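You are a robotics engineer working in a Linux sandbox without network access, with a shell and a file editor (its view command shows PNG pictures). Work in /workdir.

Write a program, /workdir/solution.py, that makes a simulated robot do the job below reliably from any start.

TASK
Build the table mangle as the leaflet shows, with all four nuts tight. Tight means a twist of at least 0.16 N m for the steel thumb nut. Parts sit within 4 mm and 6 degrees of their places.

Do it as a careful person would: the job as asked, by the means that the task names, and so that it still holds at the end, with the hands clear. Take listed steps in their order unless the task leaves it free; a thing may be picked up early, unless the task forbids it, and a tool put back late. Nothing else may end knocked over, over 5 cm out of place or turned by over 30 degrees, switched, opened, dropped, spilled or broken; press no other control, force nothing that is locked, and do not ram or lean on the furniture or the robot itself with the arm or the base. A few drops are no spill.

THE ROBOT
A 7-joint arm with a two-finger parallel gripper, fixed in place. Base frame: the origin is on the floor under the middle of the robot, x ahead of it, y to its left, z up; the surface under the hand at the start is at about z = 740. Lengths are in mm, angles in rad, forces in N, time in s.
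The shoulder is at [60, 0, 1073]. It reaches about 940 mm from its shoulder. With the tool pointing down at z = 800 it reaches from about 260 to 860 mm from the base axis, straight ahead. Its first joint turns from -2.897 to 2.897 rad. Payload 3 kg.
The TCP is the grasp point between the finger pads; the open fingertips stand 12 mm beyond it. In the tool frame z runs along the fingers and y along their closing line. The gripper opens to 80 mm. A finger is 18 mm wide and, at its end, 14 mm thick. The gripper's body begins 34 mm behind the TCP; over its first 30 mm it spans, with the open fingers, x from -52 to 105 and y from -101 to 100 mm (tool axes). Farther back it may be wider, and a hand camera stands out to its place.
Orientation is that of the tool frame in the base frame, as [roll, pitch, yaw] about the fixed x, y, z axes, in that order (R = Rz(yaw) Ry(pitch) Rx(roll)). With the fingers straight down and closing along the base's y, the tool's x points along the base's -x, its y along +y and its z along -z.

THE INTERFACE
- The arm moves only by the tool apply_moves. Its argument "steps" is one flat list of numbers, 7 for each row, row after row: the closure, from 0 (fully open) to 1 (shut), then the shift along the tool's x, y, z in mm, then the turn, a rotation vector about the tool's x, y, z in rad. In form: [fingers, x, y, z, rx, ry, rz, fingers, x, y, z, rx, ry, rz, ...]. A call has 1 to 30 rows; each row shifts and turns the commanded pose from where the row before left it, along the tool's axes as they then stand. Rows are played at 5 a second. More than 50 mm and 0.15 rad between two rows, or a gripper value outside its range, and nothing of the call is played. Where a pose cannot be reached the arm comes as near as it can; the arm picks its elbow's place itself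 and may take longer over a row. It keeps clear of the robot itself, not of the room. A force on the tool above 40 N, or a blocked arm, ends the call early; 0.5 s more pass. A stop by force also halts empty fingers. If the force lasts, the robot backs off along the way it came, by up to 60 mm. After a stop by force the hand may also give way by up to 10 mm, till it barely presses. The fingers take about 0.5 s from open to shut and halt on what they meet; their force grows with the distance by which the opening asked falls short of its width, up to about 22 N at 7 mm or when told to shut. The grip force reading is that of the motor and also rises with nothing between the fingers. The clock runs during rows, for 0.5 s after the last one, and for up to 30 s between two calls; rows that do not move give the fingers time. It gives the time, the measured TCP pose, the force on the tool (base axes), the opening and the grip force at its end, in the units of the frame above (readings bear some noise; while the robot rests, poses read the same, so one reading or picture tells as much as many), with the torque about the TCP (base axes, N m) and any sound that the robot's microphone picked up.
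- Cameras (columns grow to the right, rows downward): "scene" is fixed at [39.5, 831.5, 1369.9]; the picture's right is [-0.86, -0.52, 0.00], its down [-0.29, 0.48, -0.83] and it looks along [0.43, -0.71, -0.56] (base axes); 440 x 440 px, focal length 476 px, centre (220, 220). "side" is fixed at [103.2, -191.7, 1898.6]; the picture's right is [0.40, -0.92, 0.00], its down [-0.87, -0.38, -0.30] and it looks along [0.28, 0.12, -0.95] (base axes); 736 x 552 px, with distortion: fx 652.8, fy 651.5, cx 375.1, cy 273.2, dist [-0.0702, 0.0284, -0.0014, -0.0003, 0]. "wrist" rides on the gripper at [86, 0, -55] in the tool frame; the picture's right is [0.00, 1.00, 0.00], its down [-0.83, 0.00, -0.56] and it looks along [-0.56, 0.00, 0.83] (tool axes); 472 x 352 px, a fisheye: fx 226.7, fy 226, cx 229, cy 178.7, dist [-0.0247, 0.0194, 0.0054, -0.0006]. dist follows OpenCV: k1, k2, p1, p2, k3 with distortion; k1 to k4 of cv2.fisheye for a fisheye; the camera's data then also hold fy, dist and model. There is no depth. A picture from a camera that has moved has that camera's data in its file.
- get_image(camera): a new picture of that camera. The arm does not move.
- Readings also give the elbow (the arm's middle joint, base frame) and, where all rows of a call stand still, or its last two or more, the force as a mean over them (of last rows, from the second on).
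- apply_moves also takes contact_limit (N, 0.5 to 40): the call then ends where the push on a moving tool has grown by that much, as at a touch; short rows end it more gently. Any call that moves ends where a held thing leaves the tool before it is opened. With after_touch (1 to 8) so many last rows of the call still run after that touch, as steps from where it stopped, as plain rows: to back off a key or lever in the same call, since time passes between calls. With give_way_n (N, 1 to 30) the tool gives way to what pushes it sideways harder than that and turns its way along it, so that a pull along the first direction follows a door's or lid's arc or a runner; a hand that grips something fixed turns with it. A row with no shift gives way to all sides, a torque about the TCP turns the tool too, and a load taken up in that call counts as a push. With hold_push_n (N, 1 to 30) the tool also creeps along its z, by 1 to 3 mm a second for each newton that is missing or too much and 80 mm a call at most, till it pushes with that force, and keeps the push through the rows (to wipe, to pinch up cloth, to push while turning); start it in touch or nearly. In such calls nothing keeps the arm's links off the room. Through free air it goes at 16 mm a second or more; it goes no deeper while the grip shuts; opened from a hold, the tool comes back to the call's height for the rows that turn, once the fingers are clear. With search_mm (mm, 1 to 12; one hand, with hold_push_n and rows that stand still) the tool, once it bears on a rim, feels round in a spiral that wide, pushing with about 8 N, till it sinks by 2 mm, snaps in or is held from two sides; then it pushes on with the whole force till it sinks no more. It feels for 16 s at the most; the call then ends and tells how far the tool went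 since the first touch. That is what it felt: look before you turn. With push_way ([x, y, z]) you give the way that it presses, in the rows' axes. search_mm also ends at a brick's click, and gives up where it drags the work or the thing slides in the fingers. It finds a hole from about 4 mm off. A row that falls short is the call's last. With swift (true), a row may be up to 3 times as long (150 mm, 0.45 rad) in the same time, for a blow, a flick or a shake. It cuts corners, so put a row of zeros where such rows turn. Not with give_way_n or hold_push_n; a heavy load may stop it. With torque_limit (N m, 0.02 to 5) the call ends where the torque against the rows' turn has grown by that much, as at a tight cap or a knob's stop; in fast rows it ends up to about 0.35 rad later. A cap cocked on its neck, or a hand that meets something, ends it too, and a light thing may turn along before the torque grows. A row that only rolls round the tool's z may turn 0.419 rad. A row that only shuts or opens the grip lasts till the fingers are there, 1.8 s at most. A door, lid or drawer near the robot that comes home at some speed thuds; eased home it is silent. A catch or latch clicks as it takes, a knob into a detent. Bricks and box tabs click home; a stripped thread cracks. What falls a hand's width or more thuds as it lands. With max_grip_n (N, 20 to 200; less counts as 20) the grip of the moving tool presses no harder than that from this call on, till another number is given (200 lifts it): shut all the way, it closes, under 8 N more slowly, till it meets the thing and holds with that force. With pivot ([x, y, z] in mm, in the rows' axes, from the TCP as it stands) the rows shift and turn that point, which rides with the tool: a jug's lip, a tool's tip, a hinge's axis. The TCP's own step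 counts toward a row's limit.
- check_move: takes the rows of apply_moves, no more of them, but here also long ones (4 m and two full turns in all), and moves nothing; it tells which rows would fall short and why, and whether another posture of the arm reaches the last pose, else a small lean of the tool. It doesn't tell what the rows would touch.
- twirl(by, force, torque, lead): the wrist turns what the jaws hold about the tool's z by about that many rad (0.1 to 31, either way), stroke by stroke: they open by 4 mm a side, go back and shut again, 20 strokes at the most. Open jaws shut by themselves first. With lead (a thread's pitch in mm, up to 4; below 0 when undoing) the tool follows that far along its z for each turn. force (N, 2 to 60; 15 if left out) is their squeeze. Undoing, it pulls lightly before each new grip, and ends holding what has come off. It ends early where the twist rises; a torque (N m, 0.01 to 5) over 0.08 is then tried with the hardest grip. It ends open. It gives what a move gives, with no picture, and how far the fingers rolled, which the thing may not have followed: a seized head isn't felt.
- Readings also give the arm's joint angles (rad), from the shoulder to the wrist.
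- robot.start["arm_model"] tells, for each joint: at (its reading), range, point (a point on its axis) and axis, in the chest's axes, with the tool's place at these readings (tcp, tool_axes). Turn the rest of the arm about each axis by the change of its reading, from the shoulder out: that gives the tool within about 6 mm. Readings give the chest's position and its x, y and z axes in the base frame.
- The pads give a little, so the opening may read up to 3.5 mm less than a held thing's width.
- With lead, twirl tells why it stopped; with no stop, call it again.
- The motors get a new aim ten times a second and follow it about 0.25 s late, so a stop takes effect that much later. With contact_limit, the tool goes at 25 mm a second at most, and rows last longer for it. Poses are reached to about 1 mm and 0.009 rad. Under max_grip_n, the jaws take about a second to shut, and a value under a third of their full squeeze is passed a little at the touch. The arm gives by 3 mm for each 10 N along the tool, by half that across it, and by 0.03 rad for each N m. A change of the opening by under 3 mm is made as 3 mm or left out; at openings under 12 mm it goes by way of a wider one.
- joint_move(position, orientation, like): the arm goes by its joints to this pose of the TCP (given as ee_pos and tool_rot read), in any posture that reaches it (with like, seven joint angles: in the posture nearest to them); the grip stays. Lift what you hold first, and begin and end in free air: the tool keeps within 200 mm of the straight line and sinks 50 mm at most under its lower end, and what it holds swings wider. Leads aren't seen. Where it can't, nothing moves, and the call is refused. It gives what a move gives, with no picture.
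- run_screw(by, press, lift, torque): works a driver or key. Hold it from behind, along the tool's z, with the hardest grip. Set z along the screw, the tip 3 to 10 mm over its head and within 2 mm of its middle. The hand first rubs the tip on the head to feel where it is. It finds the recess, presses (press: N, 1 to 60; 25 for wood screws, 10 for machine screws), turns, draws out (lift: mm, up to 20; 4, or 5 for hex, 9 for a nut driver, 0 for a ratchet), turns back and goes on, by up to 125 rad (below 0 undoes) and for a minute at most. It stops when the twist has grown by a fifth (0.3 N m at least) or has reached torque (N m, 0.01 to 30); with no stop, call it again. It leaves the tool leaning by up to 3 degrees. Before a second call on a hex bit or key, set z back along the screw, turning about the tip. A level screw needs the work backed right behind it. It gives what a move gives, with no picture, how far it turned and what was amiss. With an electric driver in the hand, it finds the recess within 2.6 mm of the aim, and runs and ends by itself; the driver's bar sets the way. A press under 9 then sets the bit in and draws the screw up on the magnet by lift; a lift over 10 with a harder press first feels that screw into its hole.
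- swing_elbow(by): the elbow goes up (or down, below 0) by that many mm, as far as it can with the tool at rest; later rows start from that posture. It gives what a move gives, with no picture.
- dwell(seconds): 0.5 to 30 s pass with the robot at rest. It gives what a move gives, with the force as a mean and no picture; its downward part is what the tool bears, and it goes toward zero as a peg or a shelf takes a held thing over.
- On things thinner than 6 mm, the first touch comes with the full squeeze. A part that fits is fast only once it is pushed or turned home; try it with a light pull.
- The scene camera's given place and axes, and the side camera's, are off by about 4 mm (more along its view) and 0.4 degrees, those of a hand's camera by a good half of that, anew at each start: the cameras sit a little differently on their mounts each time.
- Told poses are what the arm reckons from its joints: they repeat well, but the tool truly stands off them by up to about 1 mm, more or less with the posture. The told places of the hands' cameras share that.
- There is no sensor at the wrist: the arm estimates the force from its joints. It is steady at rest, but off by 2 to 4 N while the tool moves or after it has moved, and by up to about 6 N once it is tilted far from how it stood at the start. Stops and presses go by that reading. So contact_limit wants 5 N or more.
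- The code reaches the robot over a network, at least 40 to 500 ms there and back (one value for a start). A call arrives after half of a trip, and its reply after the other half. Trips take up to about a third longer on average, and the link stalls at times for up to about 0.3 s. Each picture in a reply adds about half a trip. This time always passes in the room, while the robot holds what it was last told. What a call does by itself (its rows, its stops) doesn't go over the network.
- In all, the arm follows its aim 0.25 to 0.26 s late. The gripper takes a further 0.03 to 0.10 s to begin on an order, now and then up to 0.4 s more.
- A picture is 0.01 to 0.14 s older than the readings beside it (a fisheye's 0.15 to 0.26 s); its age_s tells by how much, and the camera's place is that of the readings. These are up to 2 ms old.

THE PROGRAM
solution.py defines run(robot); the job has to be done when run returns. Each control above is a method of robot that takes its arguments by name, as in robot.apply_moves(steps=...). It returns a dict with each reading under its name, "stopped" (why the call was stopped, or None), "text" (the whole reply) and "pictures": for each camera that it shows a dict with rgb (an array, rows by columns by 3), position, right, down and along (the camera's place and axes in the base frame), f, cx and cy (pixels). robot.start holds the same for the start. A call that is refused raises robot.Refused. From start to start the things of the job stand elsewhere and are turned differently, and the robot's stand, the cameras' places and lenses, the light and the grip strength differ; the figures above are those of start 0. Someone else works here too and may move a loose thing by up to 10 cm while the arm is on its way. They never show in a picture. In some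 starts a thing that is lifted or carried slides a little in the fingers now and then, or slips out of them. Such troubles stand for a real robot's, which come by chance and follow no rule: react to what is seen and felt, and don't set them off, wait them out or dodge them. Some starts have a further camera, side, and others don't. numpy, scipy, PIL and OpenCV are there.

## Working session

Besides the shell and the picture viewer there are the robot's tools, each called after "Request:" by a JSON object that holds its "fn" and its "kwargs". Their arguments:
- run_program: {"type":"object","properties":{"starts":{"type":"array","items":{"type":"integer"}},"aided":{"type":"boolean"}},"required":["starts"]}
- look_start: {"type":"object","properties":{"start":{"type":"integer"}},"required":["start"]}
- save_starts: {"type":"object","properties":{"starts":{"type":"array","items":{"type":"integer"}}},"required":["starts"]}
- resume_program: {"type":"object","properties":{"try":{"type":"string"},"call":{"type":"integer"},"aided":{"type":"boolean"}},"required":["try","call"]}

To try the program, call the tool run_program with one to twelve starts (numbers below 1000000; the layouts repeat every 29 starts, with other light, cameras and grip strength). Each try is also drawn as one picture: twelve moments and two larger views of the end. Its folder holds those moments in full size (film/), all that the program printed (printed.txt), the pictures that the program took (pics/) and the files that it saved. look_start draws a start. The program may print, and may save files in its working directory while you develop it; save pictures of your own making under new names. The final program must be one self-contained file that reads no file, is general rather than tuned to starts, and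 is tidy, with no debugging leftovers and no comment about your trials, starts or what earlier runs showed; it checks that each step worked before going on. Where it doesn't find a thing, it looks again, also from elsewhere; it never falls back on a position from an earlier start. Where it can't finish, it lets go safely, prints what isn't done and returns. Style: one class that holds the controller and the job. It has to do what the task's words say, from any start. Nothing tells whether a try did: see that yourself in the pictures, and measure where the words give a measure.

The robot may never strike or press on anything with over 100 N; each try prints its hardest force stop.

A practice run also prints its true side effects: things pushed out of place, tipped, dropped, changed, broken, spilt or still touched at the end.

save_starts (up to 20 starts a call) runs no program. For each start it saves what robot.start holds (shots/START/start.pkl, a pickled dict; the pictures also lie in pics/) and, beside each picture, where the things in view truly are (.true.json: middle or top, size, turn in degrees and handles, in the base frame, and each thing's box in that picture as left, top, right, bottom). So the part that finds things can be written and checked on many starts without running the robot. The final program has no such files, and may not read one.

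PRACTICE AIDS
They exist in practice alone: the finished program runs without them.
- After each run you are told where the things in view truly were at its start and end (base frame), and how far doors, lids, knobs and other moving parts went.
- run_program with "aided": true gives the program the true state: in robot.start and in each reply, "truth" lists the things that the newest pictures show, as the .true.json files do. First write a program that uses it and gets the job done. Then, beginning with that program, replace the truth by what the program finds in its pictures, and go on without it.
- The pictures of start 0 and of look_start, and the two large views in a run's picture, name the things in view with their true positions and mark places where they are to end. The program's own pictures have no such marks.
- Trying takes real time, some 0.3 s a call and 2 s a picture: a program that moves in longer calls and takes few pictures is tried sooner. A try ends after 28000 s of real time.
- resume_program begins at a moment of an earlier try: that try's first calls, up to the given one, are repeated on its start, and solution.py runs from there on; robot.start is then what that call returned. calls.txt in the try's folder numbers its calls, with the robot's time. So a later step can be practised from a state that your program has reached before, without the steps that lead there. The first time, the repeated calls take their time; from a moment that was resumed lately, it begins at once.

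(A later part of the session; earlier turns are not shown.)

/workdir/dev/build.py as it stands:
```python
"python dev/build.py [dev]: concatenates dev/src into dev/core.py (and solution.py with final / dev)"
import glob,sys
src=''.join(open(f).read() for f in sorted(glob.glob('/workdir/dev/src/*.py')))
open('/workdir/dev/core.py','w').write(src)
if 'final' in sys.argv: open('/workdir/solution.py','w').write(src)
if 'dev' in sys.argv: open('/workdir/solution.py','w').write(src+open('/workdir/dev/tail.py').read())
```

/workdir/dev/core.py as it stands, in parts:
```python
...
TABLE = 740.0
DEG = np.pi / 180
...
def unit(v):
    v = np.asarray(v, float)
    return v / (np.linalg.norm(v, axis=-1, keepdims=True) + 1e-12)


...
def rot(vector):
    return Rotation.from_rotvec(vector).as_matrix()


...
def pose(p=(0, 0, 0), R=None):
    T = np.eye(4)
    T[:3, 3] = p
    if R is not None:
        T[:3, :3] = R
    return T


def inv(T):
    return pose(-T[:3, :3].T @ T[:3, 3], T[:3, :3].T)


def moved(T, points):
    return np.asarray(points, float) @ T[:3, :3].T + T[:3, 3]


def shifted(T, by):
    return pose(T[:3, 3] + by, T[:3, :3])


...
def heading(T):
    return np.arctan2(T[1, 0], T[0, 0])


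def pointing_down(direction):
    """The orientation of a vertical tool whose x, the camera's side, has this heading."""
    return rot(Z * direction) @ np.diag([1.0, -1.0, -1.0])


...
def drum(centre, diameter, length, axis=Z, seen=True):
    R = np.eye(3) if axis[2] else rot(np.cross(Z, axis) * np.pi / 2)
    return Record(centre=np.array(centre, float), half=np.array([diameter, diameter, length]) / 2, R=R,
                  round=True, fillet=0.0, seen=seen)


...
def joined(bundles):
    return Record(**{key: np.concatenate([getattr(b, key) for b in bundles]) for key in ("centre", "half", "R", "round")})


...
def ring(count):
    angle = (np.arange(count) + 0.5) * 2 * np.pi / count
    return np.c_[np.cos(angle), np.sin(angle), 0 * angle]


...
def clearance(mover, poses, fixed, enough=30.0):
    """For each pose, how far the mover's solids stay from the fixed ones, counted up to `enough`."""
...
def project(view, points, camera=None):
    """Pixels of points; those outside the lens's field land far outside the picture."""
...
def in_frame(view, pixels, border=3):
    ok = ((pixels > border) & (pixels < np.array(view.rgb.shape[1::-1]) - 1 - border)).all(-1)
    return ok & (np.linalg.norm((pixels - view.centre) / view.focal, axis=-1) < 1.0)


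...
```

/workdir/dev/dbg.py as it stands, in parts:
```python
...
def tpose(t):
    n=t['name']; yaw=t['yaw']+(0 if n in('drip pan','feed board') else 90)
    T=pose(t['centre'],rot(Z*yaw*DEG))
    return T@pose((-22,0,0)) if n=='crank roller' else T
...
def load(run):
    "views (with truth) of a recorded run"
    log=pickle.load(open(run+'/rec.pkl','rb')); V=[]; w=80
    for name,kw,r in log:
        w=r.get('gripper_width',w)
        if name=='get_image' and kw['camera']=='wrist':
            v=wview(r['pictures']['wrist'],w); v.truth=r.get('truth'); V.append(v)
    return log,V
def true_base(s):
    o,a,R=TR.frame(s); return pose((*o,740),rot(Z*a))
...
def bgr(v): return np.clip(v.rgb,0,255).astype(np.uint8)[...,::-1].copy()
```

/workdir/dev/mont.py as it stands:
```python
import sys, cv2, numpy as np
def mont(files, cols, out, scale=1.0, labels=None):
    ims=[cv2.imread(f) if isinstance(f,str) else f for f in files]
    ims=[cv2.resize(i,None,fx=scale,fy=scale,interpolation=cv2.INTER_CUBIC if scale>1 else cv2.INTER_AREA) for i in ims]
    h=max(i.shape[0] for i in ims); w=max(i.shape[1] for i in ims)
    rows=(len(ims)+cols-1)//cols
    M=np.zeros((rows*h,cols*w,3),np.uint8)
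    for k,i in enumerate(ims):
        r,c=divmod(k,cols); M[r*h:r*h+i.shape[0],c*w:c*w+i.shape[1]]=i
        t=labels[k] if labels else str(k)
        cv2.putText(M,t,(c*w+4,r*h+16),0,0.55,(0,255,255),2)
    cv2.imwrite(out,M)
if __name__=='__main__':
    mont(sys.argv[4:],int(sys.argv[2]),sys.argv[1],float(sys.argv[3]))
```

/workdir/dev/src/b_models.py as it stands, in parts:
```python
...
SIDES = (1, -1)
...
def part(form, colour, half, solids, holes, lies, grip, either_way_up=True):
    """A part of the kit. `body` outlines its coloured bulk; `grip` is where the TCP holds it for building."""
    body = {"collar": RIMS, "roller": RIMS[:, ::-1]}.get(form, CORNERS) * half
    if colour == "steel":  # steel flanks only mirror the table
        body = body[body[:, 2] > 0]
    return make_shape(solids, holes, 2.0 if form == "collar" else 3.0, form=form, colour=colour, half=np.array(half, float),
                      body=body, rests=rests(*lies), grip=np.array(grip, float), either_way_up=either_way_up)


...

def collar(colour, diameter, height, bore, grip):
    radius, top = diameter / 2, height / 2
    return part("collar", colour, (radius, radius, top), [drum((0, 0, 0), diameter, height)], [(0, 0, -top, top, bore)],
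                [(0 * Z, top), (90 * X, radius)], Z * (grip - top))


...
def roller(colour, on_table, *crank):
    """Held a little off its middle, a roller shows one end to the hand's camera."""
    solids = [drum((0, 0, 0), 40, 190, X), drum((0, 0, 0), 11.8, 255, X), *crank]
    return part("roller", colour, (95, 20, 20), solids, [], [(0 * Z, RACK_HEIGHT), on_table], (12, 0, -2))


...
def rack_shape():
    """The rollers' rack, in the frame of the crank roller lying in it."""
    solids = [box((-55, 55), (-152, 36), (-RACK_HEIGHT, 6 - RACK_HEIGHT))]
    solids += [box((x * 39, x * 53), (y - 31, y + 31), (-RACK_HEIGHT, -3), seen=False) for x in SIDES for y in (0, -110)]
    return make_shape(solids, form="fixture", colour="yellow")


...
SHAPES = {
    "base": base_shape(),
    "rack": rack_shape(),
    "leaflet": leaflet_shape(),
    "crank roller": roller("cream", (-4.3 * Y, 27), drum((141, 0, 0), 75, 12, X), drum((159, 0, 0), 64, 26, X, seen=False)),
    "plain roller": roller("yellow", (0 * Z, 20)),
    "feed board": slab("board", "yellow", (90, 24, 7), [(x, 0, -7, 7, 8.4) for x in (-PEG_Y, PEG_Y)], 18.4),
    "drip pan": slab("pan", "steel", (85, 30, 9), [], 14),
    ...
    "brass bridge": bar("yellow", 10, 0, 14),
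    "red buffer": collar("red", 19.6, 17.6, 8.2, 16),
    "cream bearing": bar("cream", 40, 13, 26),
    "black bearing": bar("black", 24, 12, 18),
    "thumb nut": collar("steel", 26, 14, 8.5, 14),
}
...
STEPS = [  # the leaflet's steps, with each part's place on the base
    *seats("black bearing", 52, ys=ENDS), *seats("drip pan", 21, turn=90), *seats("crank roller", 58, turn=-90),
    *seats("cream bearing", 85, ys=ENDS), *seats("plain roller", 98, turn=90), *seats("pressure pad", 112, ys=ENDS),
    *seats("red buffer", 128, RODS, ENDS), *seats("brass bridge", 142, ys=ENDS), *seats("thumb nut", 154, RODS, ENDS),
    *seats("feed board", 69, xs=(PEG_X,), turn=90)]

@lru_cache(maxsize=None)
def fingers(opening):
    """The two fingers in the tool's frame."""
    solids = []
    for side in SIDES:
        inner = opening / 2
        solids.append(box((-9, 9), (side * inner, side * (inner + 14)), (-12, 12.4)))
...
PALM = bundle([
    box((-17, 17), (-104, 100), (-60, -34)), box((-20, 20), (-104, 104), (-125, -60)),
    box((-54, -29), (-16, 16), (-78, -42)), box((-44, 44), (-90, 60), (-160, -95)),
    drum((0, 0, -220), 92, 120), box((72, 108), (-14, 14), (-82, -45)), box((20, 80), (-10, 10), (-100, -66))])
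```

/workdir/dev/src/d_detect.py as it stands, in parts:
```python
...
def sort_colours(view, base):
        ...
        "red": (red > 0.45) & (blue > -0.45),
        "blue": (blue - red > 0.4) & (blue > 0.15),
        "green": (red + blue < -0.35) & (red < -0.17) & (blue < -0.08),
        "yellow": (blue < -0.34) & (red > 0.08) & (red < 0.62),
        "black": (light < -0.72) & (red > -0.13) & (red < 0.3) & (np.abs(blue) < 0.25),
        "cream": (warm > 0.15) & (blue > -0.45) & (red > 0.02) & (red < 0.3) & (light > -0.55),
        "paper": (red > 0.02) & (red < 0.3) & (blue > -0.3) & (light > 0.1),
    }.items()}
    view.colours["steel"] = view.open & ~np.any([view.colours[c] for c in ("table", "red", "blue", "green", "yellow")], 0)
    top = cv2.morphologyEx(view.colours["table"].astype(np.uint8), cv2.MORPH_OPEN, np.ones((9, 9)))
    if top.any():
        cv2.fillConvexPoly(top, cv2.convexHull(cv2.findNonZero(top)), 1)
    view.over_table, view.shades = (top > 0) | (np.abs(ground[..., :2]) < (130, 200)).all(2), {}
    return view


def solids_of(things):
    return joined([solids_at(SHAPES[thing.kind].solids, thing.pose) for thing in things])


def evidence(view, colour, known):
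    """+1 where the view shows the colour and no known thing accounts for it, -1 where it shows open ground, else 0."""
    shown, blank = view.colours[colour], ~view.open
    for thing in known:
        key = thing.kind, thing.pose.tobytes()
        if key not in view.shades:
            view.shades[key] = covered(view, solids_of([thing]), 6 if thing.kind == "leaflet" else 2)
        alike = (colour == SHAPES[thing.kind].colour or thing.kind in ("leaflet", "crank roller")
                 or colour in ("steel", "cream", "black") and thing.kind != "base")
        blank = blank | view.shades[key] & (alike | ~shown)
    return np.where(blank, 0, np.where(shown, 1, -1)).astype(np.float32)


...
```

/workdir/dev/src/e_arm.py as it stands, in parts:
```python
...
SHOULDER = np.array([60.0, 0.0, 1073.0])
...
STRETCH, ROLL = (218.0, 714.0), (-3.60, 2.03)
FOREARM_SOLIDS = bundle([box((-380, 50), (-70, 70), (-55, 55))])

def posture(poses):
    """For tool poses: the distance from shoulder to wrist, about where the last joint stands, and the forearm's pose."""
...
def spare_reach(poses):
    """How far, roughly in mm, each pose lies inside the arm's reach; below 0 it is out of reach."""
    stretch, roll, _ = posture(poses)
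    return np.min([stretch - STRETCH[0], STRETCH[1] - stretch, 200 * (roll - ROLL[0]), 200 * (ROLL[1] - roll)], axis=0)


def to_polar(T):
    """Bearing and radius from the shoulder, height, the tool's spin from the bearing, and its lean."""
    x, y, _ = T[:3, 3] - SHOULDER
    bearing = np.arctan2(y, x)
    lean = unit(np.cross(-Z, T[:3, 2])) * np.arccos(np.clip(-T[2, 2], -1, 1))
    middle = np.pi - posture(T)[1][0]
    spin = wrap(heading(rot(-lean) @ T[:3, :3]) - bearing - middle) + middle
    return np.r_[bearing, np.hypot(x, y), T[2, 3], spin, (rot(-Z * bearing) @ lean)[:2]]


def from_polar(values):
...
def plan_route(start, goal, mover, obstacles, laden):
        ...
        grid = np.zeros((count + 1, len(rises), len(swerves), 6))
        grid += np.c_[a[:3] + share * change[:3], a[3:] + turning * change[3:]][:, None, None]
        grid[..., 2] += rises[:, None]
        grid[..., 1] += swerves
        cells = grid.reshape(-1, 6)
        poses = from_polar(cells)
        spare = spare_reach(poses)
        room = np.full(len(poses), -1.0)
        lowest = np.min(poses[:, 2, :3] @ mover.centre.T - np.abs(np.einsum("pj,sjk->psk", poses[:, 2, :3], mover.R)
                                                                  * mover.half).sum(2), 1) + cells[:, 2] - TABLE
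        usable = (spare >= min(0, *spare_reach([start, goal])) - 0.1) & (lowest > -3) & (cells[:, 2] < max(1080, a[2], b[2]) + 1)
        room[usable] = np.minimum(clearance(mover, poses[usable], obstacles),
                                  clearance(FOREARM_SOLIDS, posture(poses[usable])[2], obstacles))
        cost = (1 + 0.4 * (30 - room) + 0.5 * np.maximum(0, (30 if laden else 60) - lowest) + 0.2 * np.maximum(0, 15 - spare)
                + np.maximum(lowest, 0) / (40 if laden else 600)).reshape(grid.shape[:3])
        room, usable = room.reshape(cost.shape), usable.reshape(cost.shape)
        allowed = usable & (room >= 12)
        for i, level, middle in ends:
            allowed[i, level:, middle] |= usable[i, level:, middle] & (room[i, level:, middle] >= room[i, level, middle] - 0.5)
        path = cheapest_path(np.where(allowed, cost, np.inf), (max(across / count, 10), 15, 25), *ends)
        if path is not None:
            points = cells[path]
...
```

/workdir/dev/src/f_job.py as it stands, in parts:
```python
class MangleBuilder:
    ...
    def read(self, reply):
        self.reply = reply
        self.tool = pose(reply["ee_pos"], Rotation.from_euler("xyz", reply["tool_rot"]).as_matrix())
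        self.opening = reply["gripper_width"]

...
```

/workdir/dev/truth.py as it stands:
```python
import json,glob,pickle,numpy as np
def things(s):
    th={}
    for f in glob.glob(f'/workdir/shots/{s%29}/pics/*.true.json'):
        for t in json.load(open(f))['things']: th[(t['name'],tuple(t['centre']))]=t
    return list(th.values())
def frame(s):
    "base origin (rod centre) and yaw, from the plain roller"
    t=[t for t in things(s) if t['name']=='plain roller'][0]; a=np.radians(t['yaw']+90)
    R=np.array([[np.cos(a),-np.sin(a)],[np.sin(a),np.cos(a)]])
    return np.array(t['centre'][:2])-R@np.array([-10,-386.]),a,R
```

View /workdir/view/a.png

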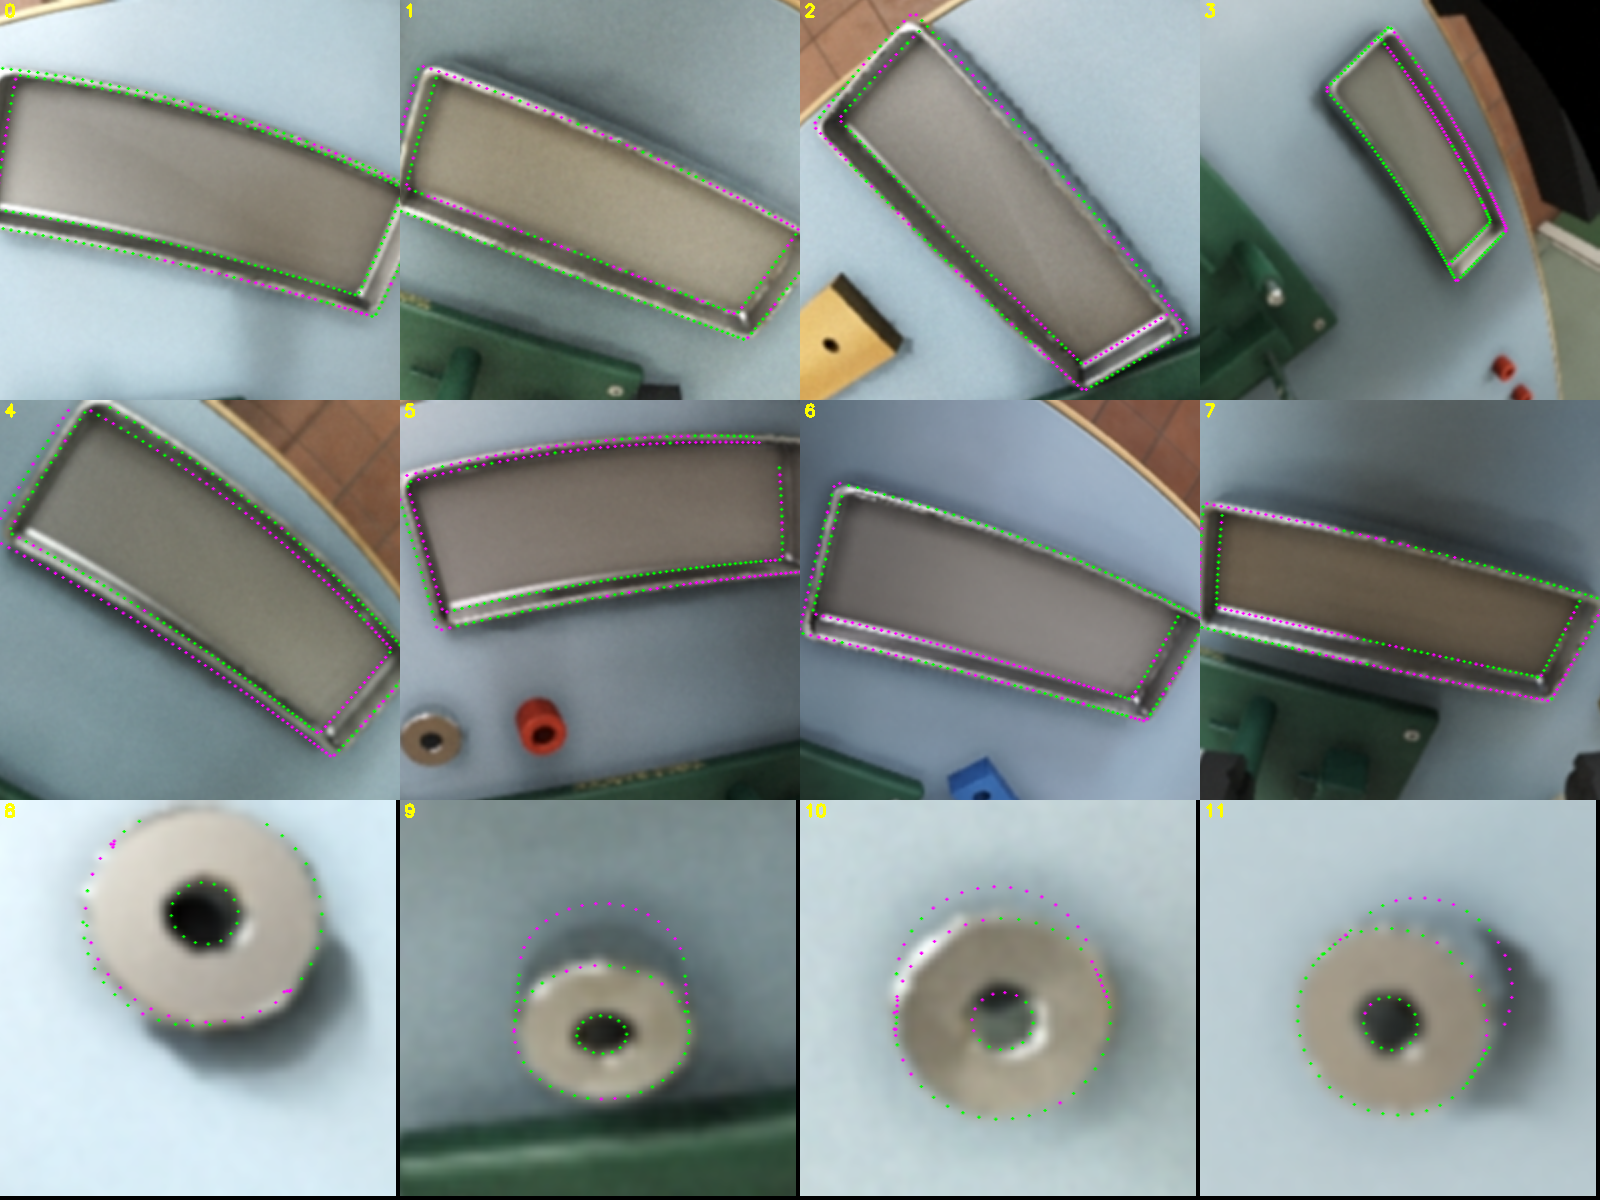

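```bash
cd /workdir; cat > dev/t7.py <<'E'
from dbg import *
L=pickle.load(open('runs/008_start0/log.pkl','rb'))
d={e['tag']:e for e in L}
ims=[d[t]['pic']['rgb'][200:310,170:290,::-1].copy() for t in ['nut grip','nut up','nut above','buf1 up']]
D=pickle.load(open('/tmp/cal.pkl','rb'))
for k,(s,V,B,st) in enumerate(D):
    K=pickle.load(open('/tmp/known%d.pkl'%k,'rb'))
    for t in K:
        if t.kind=='thumb nut':
            for v in V:
                w=v.pose[:3,3]-t.pose[:3,3]; p=project(v,t.pose[:3,3])
                if np.linalg.norm(w)<290 and w[2]/np.linalg.norm(w)<.66 and in_frame(v,p,25) and v.open[int(p[1]),int(p[0])]:
                    x,y=p.astype(int); ims.append(cv2.resize(bgr(v)[y-18:y+18,x-20:x+20],(120,110),interpolation=cv2.INTER_CUBIC))
mont(ims[:10],5,'view/a.png',3)
E
python dev/t7.py
```

```text
(no output)
```

View /workdir/view/a.png

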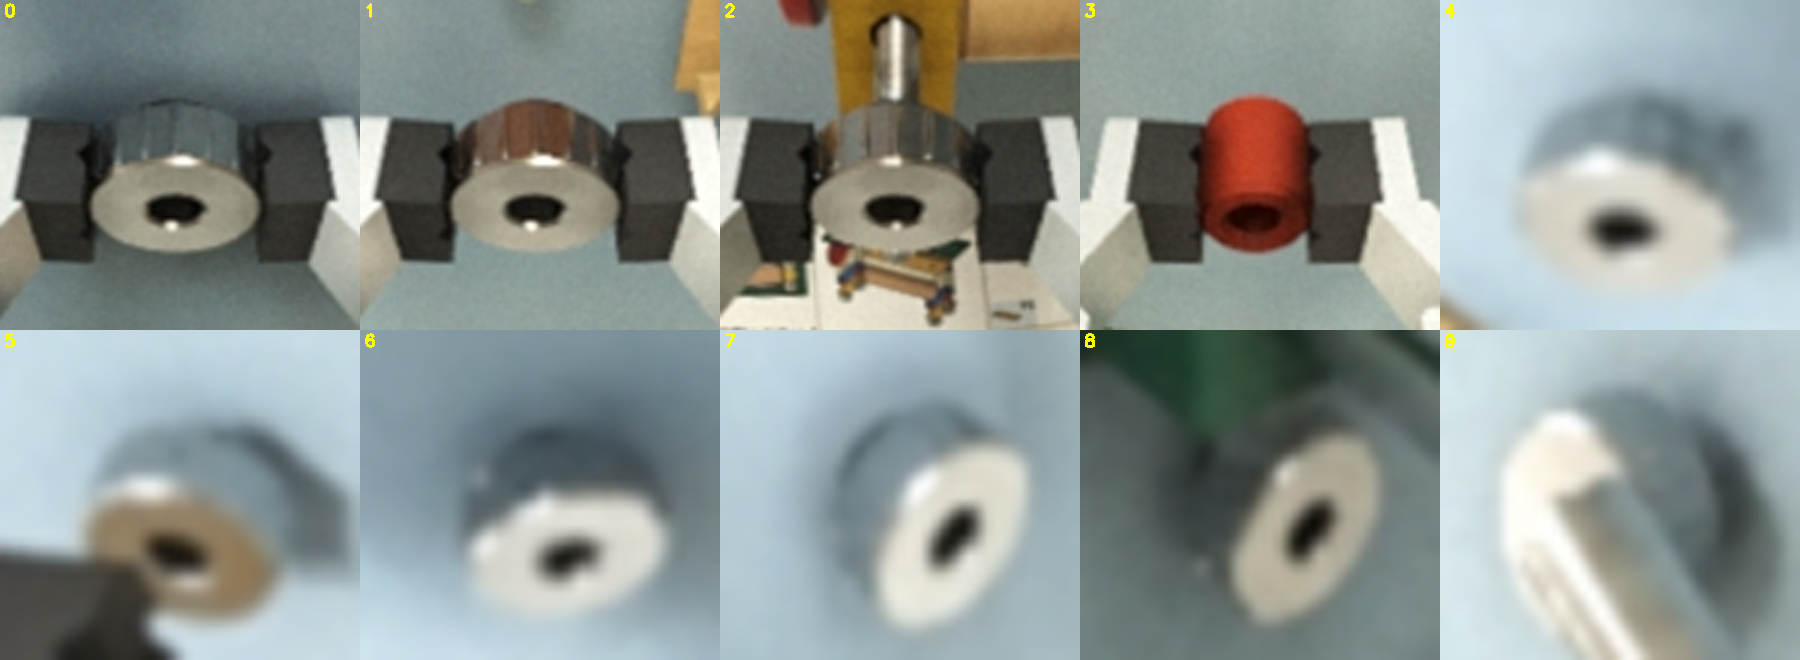

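```bash
cd /workdir; python - <<'E'
p='dev/src/b_models.py'; s=open(p).read()
s=s.replace('''    if colour == "steel":  # steel flanks only mirror the table
        body = body[body[:, 2] > 0]
''','''    if colour == "steel":  # steel flanks and rims only mirror the table
        body = body[body[:, 2] > 0] - (form == "pan") * np.sign(body[body[:, 2] > 0]) * (2.5, 2.5, 0)
''')
s=s.replace('''def collar(colour, diameter, height, bore, grip):
    radius, top = diameter / 2, height / 2
    return part("collar", colour, (radius, radius, top), [drum((0, 0, 0), diameter, height)], [(0, 0, -top, top, bore)],
                [(0 * Z, top), (90 * X, radius)], Z * (grip - top))
''','''def collar(colour, diameter, height, hub, bore, grip):
    radius, top = diameter / 2, height / 2
    solids = [drum((0, 0, hub / 2), diameter, height - hub)] + [drum((0, 0, hub / 2 - top), 16, hub, seen=False)] * (hub > 0)
    return part("collar", colour, (radius, radius, top), solids, [(0, 0, -top, top, bore)],
                [(0 * Z, top), (90 * X, radius)], Z * (grip - top))
''')
s=s.replace('collar("red", 19.6, 17.6, 8.2, 16)','collar("red", 19.6, 17.6, 0, 8.2, 16)').replace('collar("steel", 26, 14, 8.5, 14)','collar("steel", 25.7, 16, 5, 7.4, 14)')
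s=s.replace('roller("yellow"','roller("wood"').replace('"board", "yellow"','"board", "wood"').replace('form="fixture", colour="yellow"','form="fixture", colour="wood"')
s=s.replace('"thumb nut", 154','"thumb nut", 155')
s+='''

@lru_cache(maxsize=None)
def hand(opening):
    return joined([fingers(opening), PALM])
'''
open(p,'w').write(s)
p='dev/src/d_detect.py'; s=open(p).read()
s=s.replace('''    view.colours["steel"] =''','''    view.colours["wood"] = view.colours["yellow"] | view.colours["cream"]
    view.colours["steel"] =''')
s=s.replace('''        alike = (colour == SHAPES[thing.kind].colour or thing.kind in ("leaflet", "crank roller")
                 or colour in ("steel", "cream", "black") and thing.kind != "base")
''','''        alike = thing.kind in ("leaflet", "crank roller") or thing.kind != "base" and colour in (
            SHAPES[thing.kind].colour, "steel", "cream", "black", "wood", "yellow")
''')
open(p,'w').write(s)
p='dev/src/e_arm.py'; s=open(p).read()
s=s.replace('''def to_polar(T):''','''def headroom(solids, poses):
    """For each pose, the height of the solids' lowest point over the table."""
    up = poses[:, 2, :3]
    depth = np.abs(np.einsum("pj,sjk->psk", up, solids.R) * solids.half)
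    depth = np.where(solids.round, np.hypot(depth[..., 0], depth[..., 1]), depth[..., 0] + depth[..., 1]) + depth[..., 2]
    return np.min(up @ solids.centre.T - depth, 1) + poses[:, 2, 3] - TABLE


def room_at(poses, mover, obstacles):
    """For each tool pose, the least room that the mover and the forearm have."""
    forearm = posture(poses)[2]
    return np.min([clearance(mover, poses, obstacles), clearance(FOREARM_SOLIDS, forearm, obstacles),
                   headroom(FOREARM_SOLIDS, forearm)], axis=0)


def to_polar(T):''')
a=s.index('        lowest = np.min(poses'); b=s.index('        usable = (spare')
s=s[:a]+'        lowest = headroom(mover, poses)\n'+s[b:]
a=s.index('        room[usable] = np.minimum'); b=s.index('        cost = (1 +')
s=s[:a]+'        room[usable] = room_at(poses[usable], mover, obstacles)\n'+s[b:]
s+='''

def vantages(point, distance, obstacles, spin=np.pi):
    """Tool poses from which the hand's camera has the point in mid view; steep looks with a spin near this one first."""
    x, y, _ = point - SHOULDER
    leans = np.array([(0, 0), (0, 15), (0, -15), (0, 30), (0, -30), (15, 0), (-15, 0)]) * DEG
    values = np.array([(np.arctan2(y, x), 0, 0, turn, *lean) for turn in np.arange(90, 361, 30) * DEG for lean in leans])
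    poses = from_polar(values)
    sight = poses[:, :3, :3] @ unit((-0.42, 0, 1))
    poses[:, :3, 3] = point - distance * sight - poses[:, :3, :3] @ CAMERA
    cost = np.arccos(-sight[:, 2]) + 0.4 * np.linalg.norm(values[:, 4:], axis=1) + 0.3 * np.abs(values[:, 3] - spin)
    good = (spare_reach(poses) > 15) & (room_at(poses, hand(80), obstacles) > 20) & (headroom(hand(80), poses) > 60)
    return [poses[i] for i in np.argsort(cost) if good[i]]
'''
s=s.replace('FOREARM_SOLIDS = ','CAMERA = np.array([86.0, 0, -55])\nFOREARM_SOLIDS = ')
open(p,'w').write(s)
open('dev/src/f_grips.py','w').write('''

# ---------------------------------------------------------------- grips

HOVER = 60.0  # the hand comes in straight along its fingers from this far
SKIM = 1.6  # the fingertips stay this far over what a part lies on
TURNED_OVER = pose(R=rot(X * np.pi))
HALF_TURNS = [pose(), pose(R=rot(Z * np.pi))]


def backed(T, by):
    return T @ pose((0, 0, -by))


def righted(shape, T, up=Z):
    """The same part at the same place, its frame chosen as upright as its symmetry allows."""
    if shape.form == "roller":
        y = unit(np.cross(up, T[:3, 0]))
        return pose(T[:3, 3], np.c_[T[:3, 0], y, np.cross(T[:3, 0], y)])
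    return T @ TURNED_OVER if shape.either_way_up and T[:3, 2] @ up < 0 else T


def building_grips(shape, T):
    """The grips with which a part lying at T can be built in."""
    if T[2, 2] < 0.97:
        return []
    turns = [(half, 0) for half in HALF_TURNS]
    if shape.form == "collar":
        turns = [(pose(R=rot(Z * angle)), 0) for angle in np.arange(0, 360, 15) * DEG]
    elif shape.form == "roller":
        turns = [(half @ pose(R=rot(X * roll * DEG)), abs(roll) / 8) for half in HALF_TURNS for roll in (0, -12, 12, -24, 24)]
    return [Record(tool=T @ turn @ pose(shape.grip, pointing_down(0)), width=2 * shape.half[1], cost=cost, building=True)
            for turn, cost in turns]


def closing_lines(shape, T):
    """The directions across which the fingers can take a part, with its widths there."""
    axes = T[:3, :3].T
    if shape.form == "roller":
        return [(rot(axes[0] * roll * DEG) @ axes[1], 2 * shape.half[1]) for roll in (0, -20, 20)]
    if shape.form == "collar":
        across = [axes.T @ out for out in ring(16)[:8]] if abs(axes[2, 2]) > 0.9 else [unit(np.cross(Z, axes[2]))]
        lines = [(way, 2 * shape.half[0]) for way in across] + [(axes[2], 2 * shape.half[2])]
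    else:
        lines = [(way, 2 * half) for way, half in zip(axes, shape.half) if half < 39]
    return [(way, width) for way, width in lines if abs(way[2]) < 0.6]


def other_grips(shape, T):
    """Grips that only serve to move a part: leaning ones, off-centre ones and those by the ends."""
    hull = moved(T, shape.hull) - T[:3, 3]
    floor, grips = max(0, headroom(shape.solids, T[None])[0]) * (shape.form != "roller"), []
    for (way, width), side in itertools.product(closing_lines(shape, T), SIDES):
        y = side * way
        x = unit(np.cross(Z, y))
        up, length = np.cross(y, x), np.abs(T[:3, :3].T @ x) @ shape.half
        top = 0 if shape.form == "roller" else np.max(hull @ up)
        for lean, along in itertools.product((0, 15, -15, 27, -27, 37, -37, 46, -46, 60, -60), (0, 0.35, -0.35, 0.65, -0.65)[:1 + 4 * (length > 30)]):
            tool = pose(T[:3, 3] + along * length * x + max(top - 14, 0) * up, np.c_[x, y, -up] @ rot(Y * lean * DEG))
            tips = headroom(fingers(round(width)), tool[None])[0] - floor
            rise = max(0, SKIM - tips, SKIM - headroom(PALM, tool[None])[0])
            if rise <= max(0, SKIM - tips) + 3:
                grips.append(Record(tool=shifted(tool, Z * rise), width=width, building=False,
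                                    cost=abs(lean) / 10 + abs(along) * length / 15 + 3 * (width > 70) + 8 * abs(y[2])))
    return grips


def approach_room(tools, opening, obstacles):
    """For each tool pose, the least room and the least spare reach on the straight way in."""
    poses = np.concatenate([backed(tools, by) for by in (2.5, 15, 30, 45, HOVER)])
    spare = spare_reach(poses).reshape(5, -1).min(0)
    return room_at(poses, hand(opening), obstacles).reshape(5, -1).min(0), spare


def usable_grips(grips, obstacles, least_room=2.5):
    """Those grips that the arm can get to, each with the opening to come in with; the best first."""
    usable = []
    for width in {grip.width for grip in grips}:
        left = [grip for grip in grips if grip.width == width]
        for gap in (7, 3.5):
            opening = round(min(width + 2 * gap, 80))
            room, spare = approach_room(np.array([grip.tool for grip in left]), opening, obstacles) if left else ([], [])
            for grip, r, s in zip(left, room, spare):
                if r >= least_room and s > 4:
                    roll = abs(posture(grip.tool)[1][0] + 0.4)
                    cost = grip.cost + 0.6 * max(0, 9 - r) + 0.15 * max(0, 20 - s) + 0.4 * roll + (gap < 5)
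                    usable.append(Record(**{**vars(grip), "cost": cost}, opening=opening))
            left = [grip for grip, r, s in zip(left, room, spare) if r < 8 and s > 4]
    return sorted(usable, key=lambda grip: grip.cost)


def turns_to_upright(shape, T):
    """How many quarter turns a part lying roughly like T is from upright."""
    up = righted(shape, T)[2, 2]
    return 0 if up > 0.75 else 1 if up > -0.75 else 2


def ways_to_lay(shape, in_hand):
    """Poses, above the origin, in which the hand can lay down a part that it holds; the best first.

    Each comes with its cost. A part that cannot be turned far enough is let go aslant, to tip the rest of the way."""
    way, options = in_hand[1, :3], []
    if shape.form == "roller":
        in_hand = righted(shape, in_hand, -Z)
        ups = [Z]
    else:
        ups = [sign * axis for axis in np.eye(3) for sign in SIDES if abs(axis @ way) < 0.3]
        if shape.form == "collar" and abs(way[2]) < 0.3:
            ups = [Z, -Z]
    for up, short in itertools.product(ups, (0, 9, -9, 18, -18)):
        y = unit(in_hand[1, :3] - (in_hand[1, :3] @ up) * up)
        R = rot(Y * short * DEG) @ np.array([np.cross(y, up), y, up])
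        T = pose((0, 0, TABLE), R)
        tool = T @ inv(in_hand)
        rest = -headroom(shape.solids, T[None])[0]
        fall = max(0, SKIM - 0.5 - headroom(hand(40), tool[None])[0] - rest)
        lean = np.arccos(np.clip(-tool[2, 2], -1, 1)) / DEG
        if fall < 7 and lean < 62 and (short == 0 or lean > 20):
            turns = turns_to_upright(shape, T)
            options.append(Record(pose=shifted(T, Z * (rest + fall)), turns=turns, cost=100 * turns + abs(short) / 3 + fall + lean / 10))
    return sorted(options, key=lambda option: option.cost)


def free_places(shape, lay, in_hand, opening, spots, obstacles, later):
    """Poses at the spots where a part can be laid down and taken up again, even among `later` solids; the best first."""
    poses = np.array([pose((*spot, 0), rot(Z * turn)) @ lay.pose for spot in spots for turn in np.arange(0, 360, 30) * DEG])
    room, spare = approach_room(poses @ inv(in_hand), opening, obstacles)
    poses = poses[(room > 10) & (spare > 15) & (clearance(shape.solids, poses, obstacles) >= 26)] if len(spots) else poses
    for T in poses:
        rest = pose((*T[:2, 3], TABLE + shape.half[2]), rot(Z * heading(T))) if shape.form != "roller" else righted(shape, T)
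        if lay.turns or usable_grips(building_grips(shape, rest), later, 9):
            yield T
''')
E
mv dev/src/f_job.py dev/src/g_job.py
cat > dev/t11.py <<'E'
from dbg import *
def layout(s):
    B=true_base(s); K=[Record(kind='base',pose=B),Record(kind='rack',pose=B@pose((-10,-276,44))),Record(kind='leaflet',pose=B@pose((215,0,0)))]
    L=[Record(kind=t['name'],pose=tpose(t)) for t in TR.things(s)]
    for t in L:
        if t.kind=='crank roller': t.pose=K[1].pose.copy()
    return B,K,L
if __name__=='__main__':
  for s in range(29):
    t0=time.time(); B,K,L=layout(s); out=''
    for st in STEPS:
        c=[t for t in L if t.kind==st.kind]; sh=SHAPES[st.kind]
        if c:
            opts=[(usable_grips(building_grips(sh,t.pose),solids_of(K+[u for u in L if u is not t])),t) for t in c]
            ok=[o for o in opts if o[0]]
            if ok: t=min(ok,key=lambda o:o[0][0].cost)[1]
            else:
                t=c[0]; g=usable_grips(other_grips(sh,t.pose),solids_of(K+[u for u in L if u is not t])); p=(inv(B)@t.pose)[:2,3]
                out+=' %s r%.0f (%.0f,%.0f):%s'%(st.kind.split()[0],np.linalg.norm((t.pose[:3,3]-SHOULDER)[:2]),*p,'%d lean%.0f w%d'%(len(g),np.degrees(np.arccos(min(1,-g[0].tool[2,2]))),g[0].width) if g else 'NONE')
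            L=[u for u in L if u is not t]
        K.append(Record(kind=st.kind,pose=B@st.pose))
    print(s,out,'%.1fs'%(time.time()-t0))
E
python dev/t11.py
```

```text
0  drip r266 (-195,116):18 lean27 w60 feed r328 (-129,-122):5 lean46 w48 0.4s
1  drip r286 (-180,135):25 lean15 w60 red r548 (86,149):37 lean15 w19 feed r360 (-129,-119):9 lean0 w48 0.6s
2  cream r695 (157,23):20 lean0 w24 pressure r832 (186,367):10 lean27 w76 0.3s
3  red r303 (-231,48):50 lean15 w19 0.2s
4  black r623 (135,-27):42 lean15 w24 black r592 (13,222):28 lean15 w24 cream r651 (96,196):26 lean0 w24 pressure r792 (164,356):24 lean15 w24 feed r354 (-131,-123):6 lean15 w48 0.5s
5  drip r570 (-20,212):18 lean0 w60 cream r701 (155,154):8 lean0 w24 pressure r823 (140,423):22 lean15 w24 0.3s
6  black r523 (-27,175):NONE cream r609 (85,117):8 lean15 w76 brass r814 (143,453):5 lean15 w76 0.4s
7  black r755 (153,16):5 lean0 w76 drip r489 (-122,105):10 lean15 w60 cream r714 (104,118):9 lean15 w24 pressure r724 (95,205):15 lean15 w24 0.4s
8  pressure r588 (113,156):24 lean15 w24 brass r701 (214,210):7 lean27 w76 feed r271 (-194,-92):30 lean27 w48 0.4s
9  black r675 (97,-79):3 lean15 w24 pressure r798 (138,508):22 lean15 w24 red r640 (86,156):29 lean15 w19 red r682 (126,185):38 lean15 w19 brass r812 (232,323):8 lean15 w76 0.7s
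10  pressure r631 (116,127):15 lean15 w24 red r537 (29,169):6 lean15 w19 red r269 (-244,191):51 lean15 w19 red r283 (-211,288):49 lean15 w19 feed r509 (-156,-90):45 lean0 w48 0.6s
11  black r597 (157,131):5 lean0 w76 drip r249 (-190,100):17 lean37 w60 0.2s
12  black r808 (54,503):32 lean15 w24 pressure r631 (124,69):22 lean15 w24 0.3s
13  red r614 (34,180):12 lean46 w19 brass r869 (168,424):2 lean46 w76 0.5s
14  cream r666 (106,4):27 lean15 w24 pressure r821 (228,365):26 lean37 w24 brass r651 (94,193):30 lean15 w24 feed r446 (-148,-83):29 lean0 w48 0.6s
15  pressure r834 (262,393):21 lean27 w24 0.3s
16  black r608 (105,-74):24 lean27 w24 cream r841 (208,408):3 lean27 w76 pressure r774 (203,277):6 lean0 w76 pressure r663 (114,202):18 lean0 w24 red r834 (115,518):17 lean27 w19 0.6s
17  black r623 (101,164):22 lean15 w24 cream r605 (117,21):30 lean15 w24 cream r529 (-32,224):26 lean0 w76 red r270 (-226,30):42 lean15 w19 0.6s
18  black r708 (93,-78):9 lean15 w24 cream r835 (135,451):6 lean27 w76 cream r765 (163,34):1 lean0 w76 red r610 (-2,169):3 lean46 w19 0.8s
19  black r831 (76,339):5 lean15 w76 cream r753 (111,100):NONE cream r701 (94,-59):3 lean0 w76 pressure r817 (-113,513):5 lean15 w76 red r820 (-15,431):29 lean15 w19 0.7s
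20  cream r814 (94,335):26 lean15 w24 pressure r817 (56,416):32 lean15 w24 red r539 (-115,-52):29 lean15 w19 0.6s
21  pressure r633 (116,151):22 lean15 w24 red r576 (29,211):32 lean15 w19 brass r827 (184,438):5 lean15 w76 feed r468 (-36,-187):6 lean0 w48 0.6s
22  black r676 (137,129):3 lean15 w76 pressure r516 (-75,198):41 lean15 w24 brass r581 (-16,227):34 lean0 w24 brass r852 (181,417):3 lean27 w76 0.6s
23  black r718 (77,149):6 lean15 w24 cream r672 (15,224):26 lean15 w76 pressure r808 (142,276):16 lean15 w24 red r541 (-93,48):6 lean27 w19 0.7s
24  drip r260 (-177,92):30 lean37 w60 red r516 (66,179):32 lean15 w19 0.5s
25  black r703 (151,-22):5 lean0 w76 black r813 (205,304):7 lean27 w76 pressure r845 (180,430):11 lean27 w24 brass r667 (114,50):10 lean15 w24 0.6s
26  black r681 (174,67):1 lean0 w76 brass r574 (73,176):30 lean0 w24 0.5s
27  drip r368 (-132,108):20 lean0 w60 0.3s
28  cream r684 (131,84):42 lean15 w24 pressure r807 (170,404):30 lean15 w24 brass r510 (-64,191):8 lean0 w76 feed r416 (-154,-79):56 lean0 w48 0.6s
```

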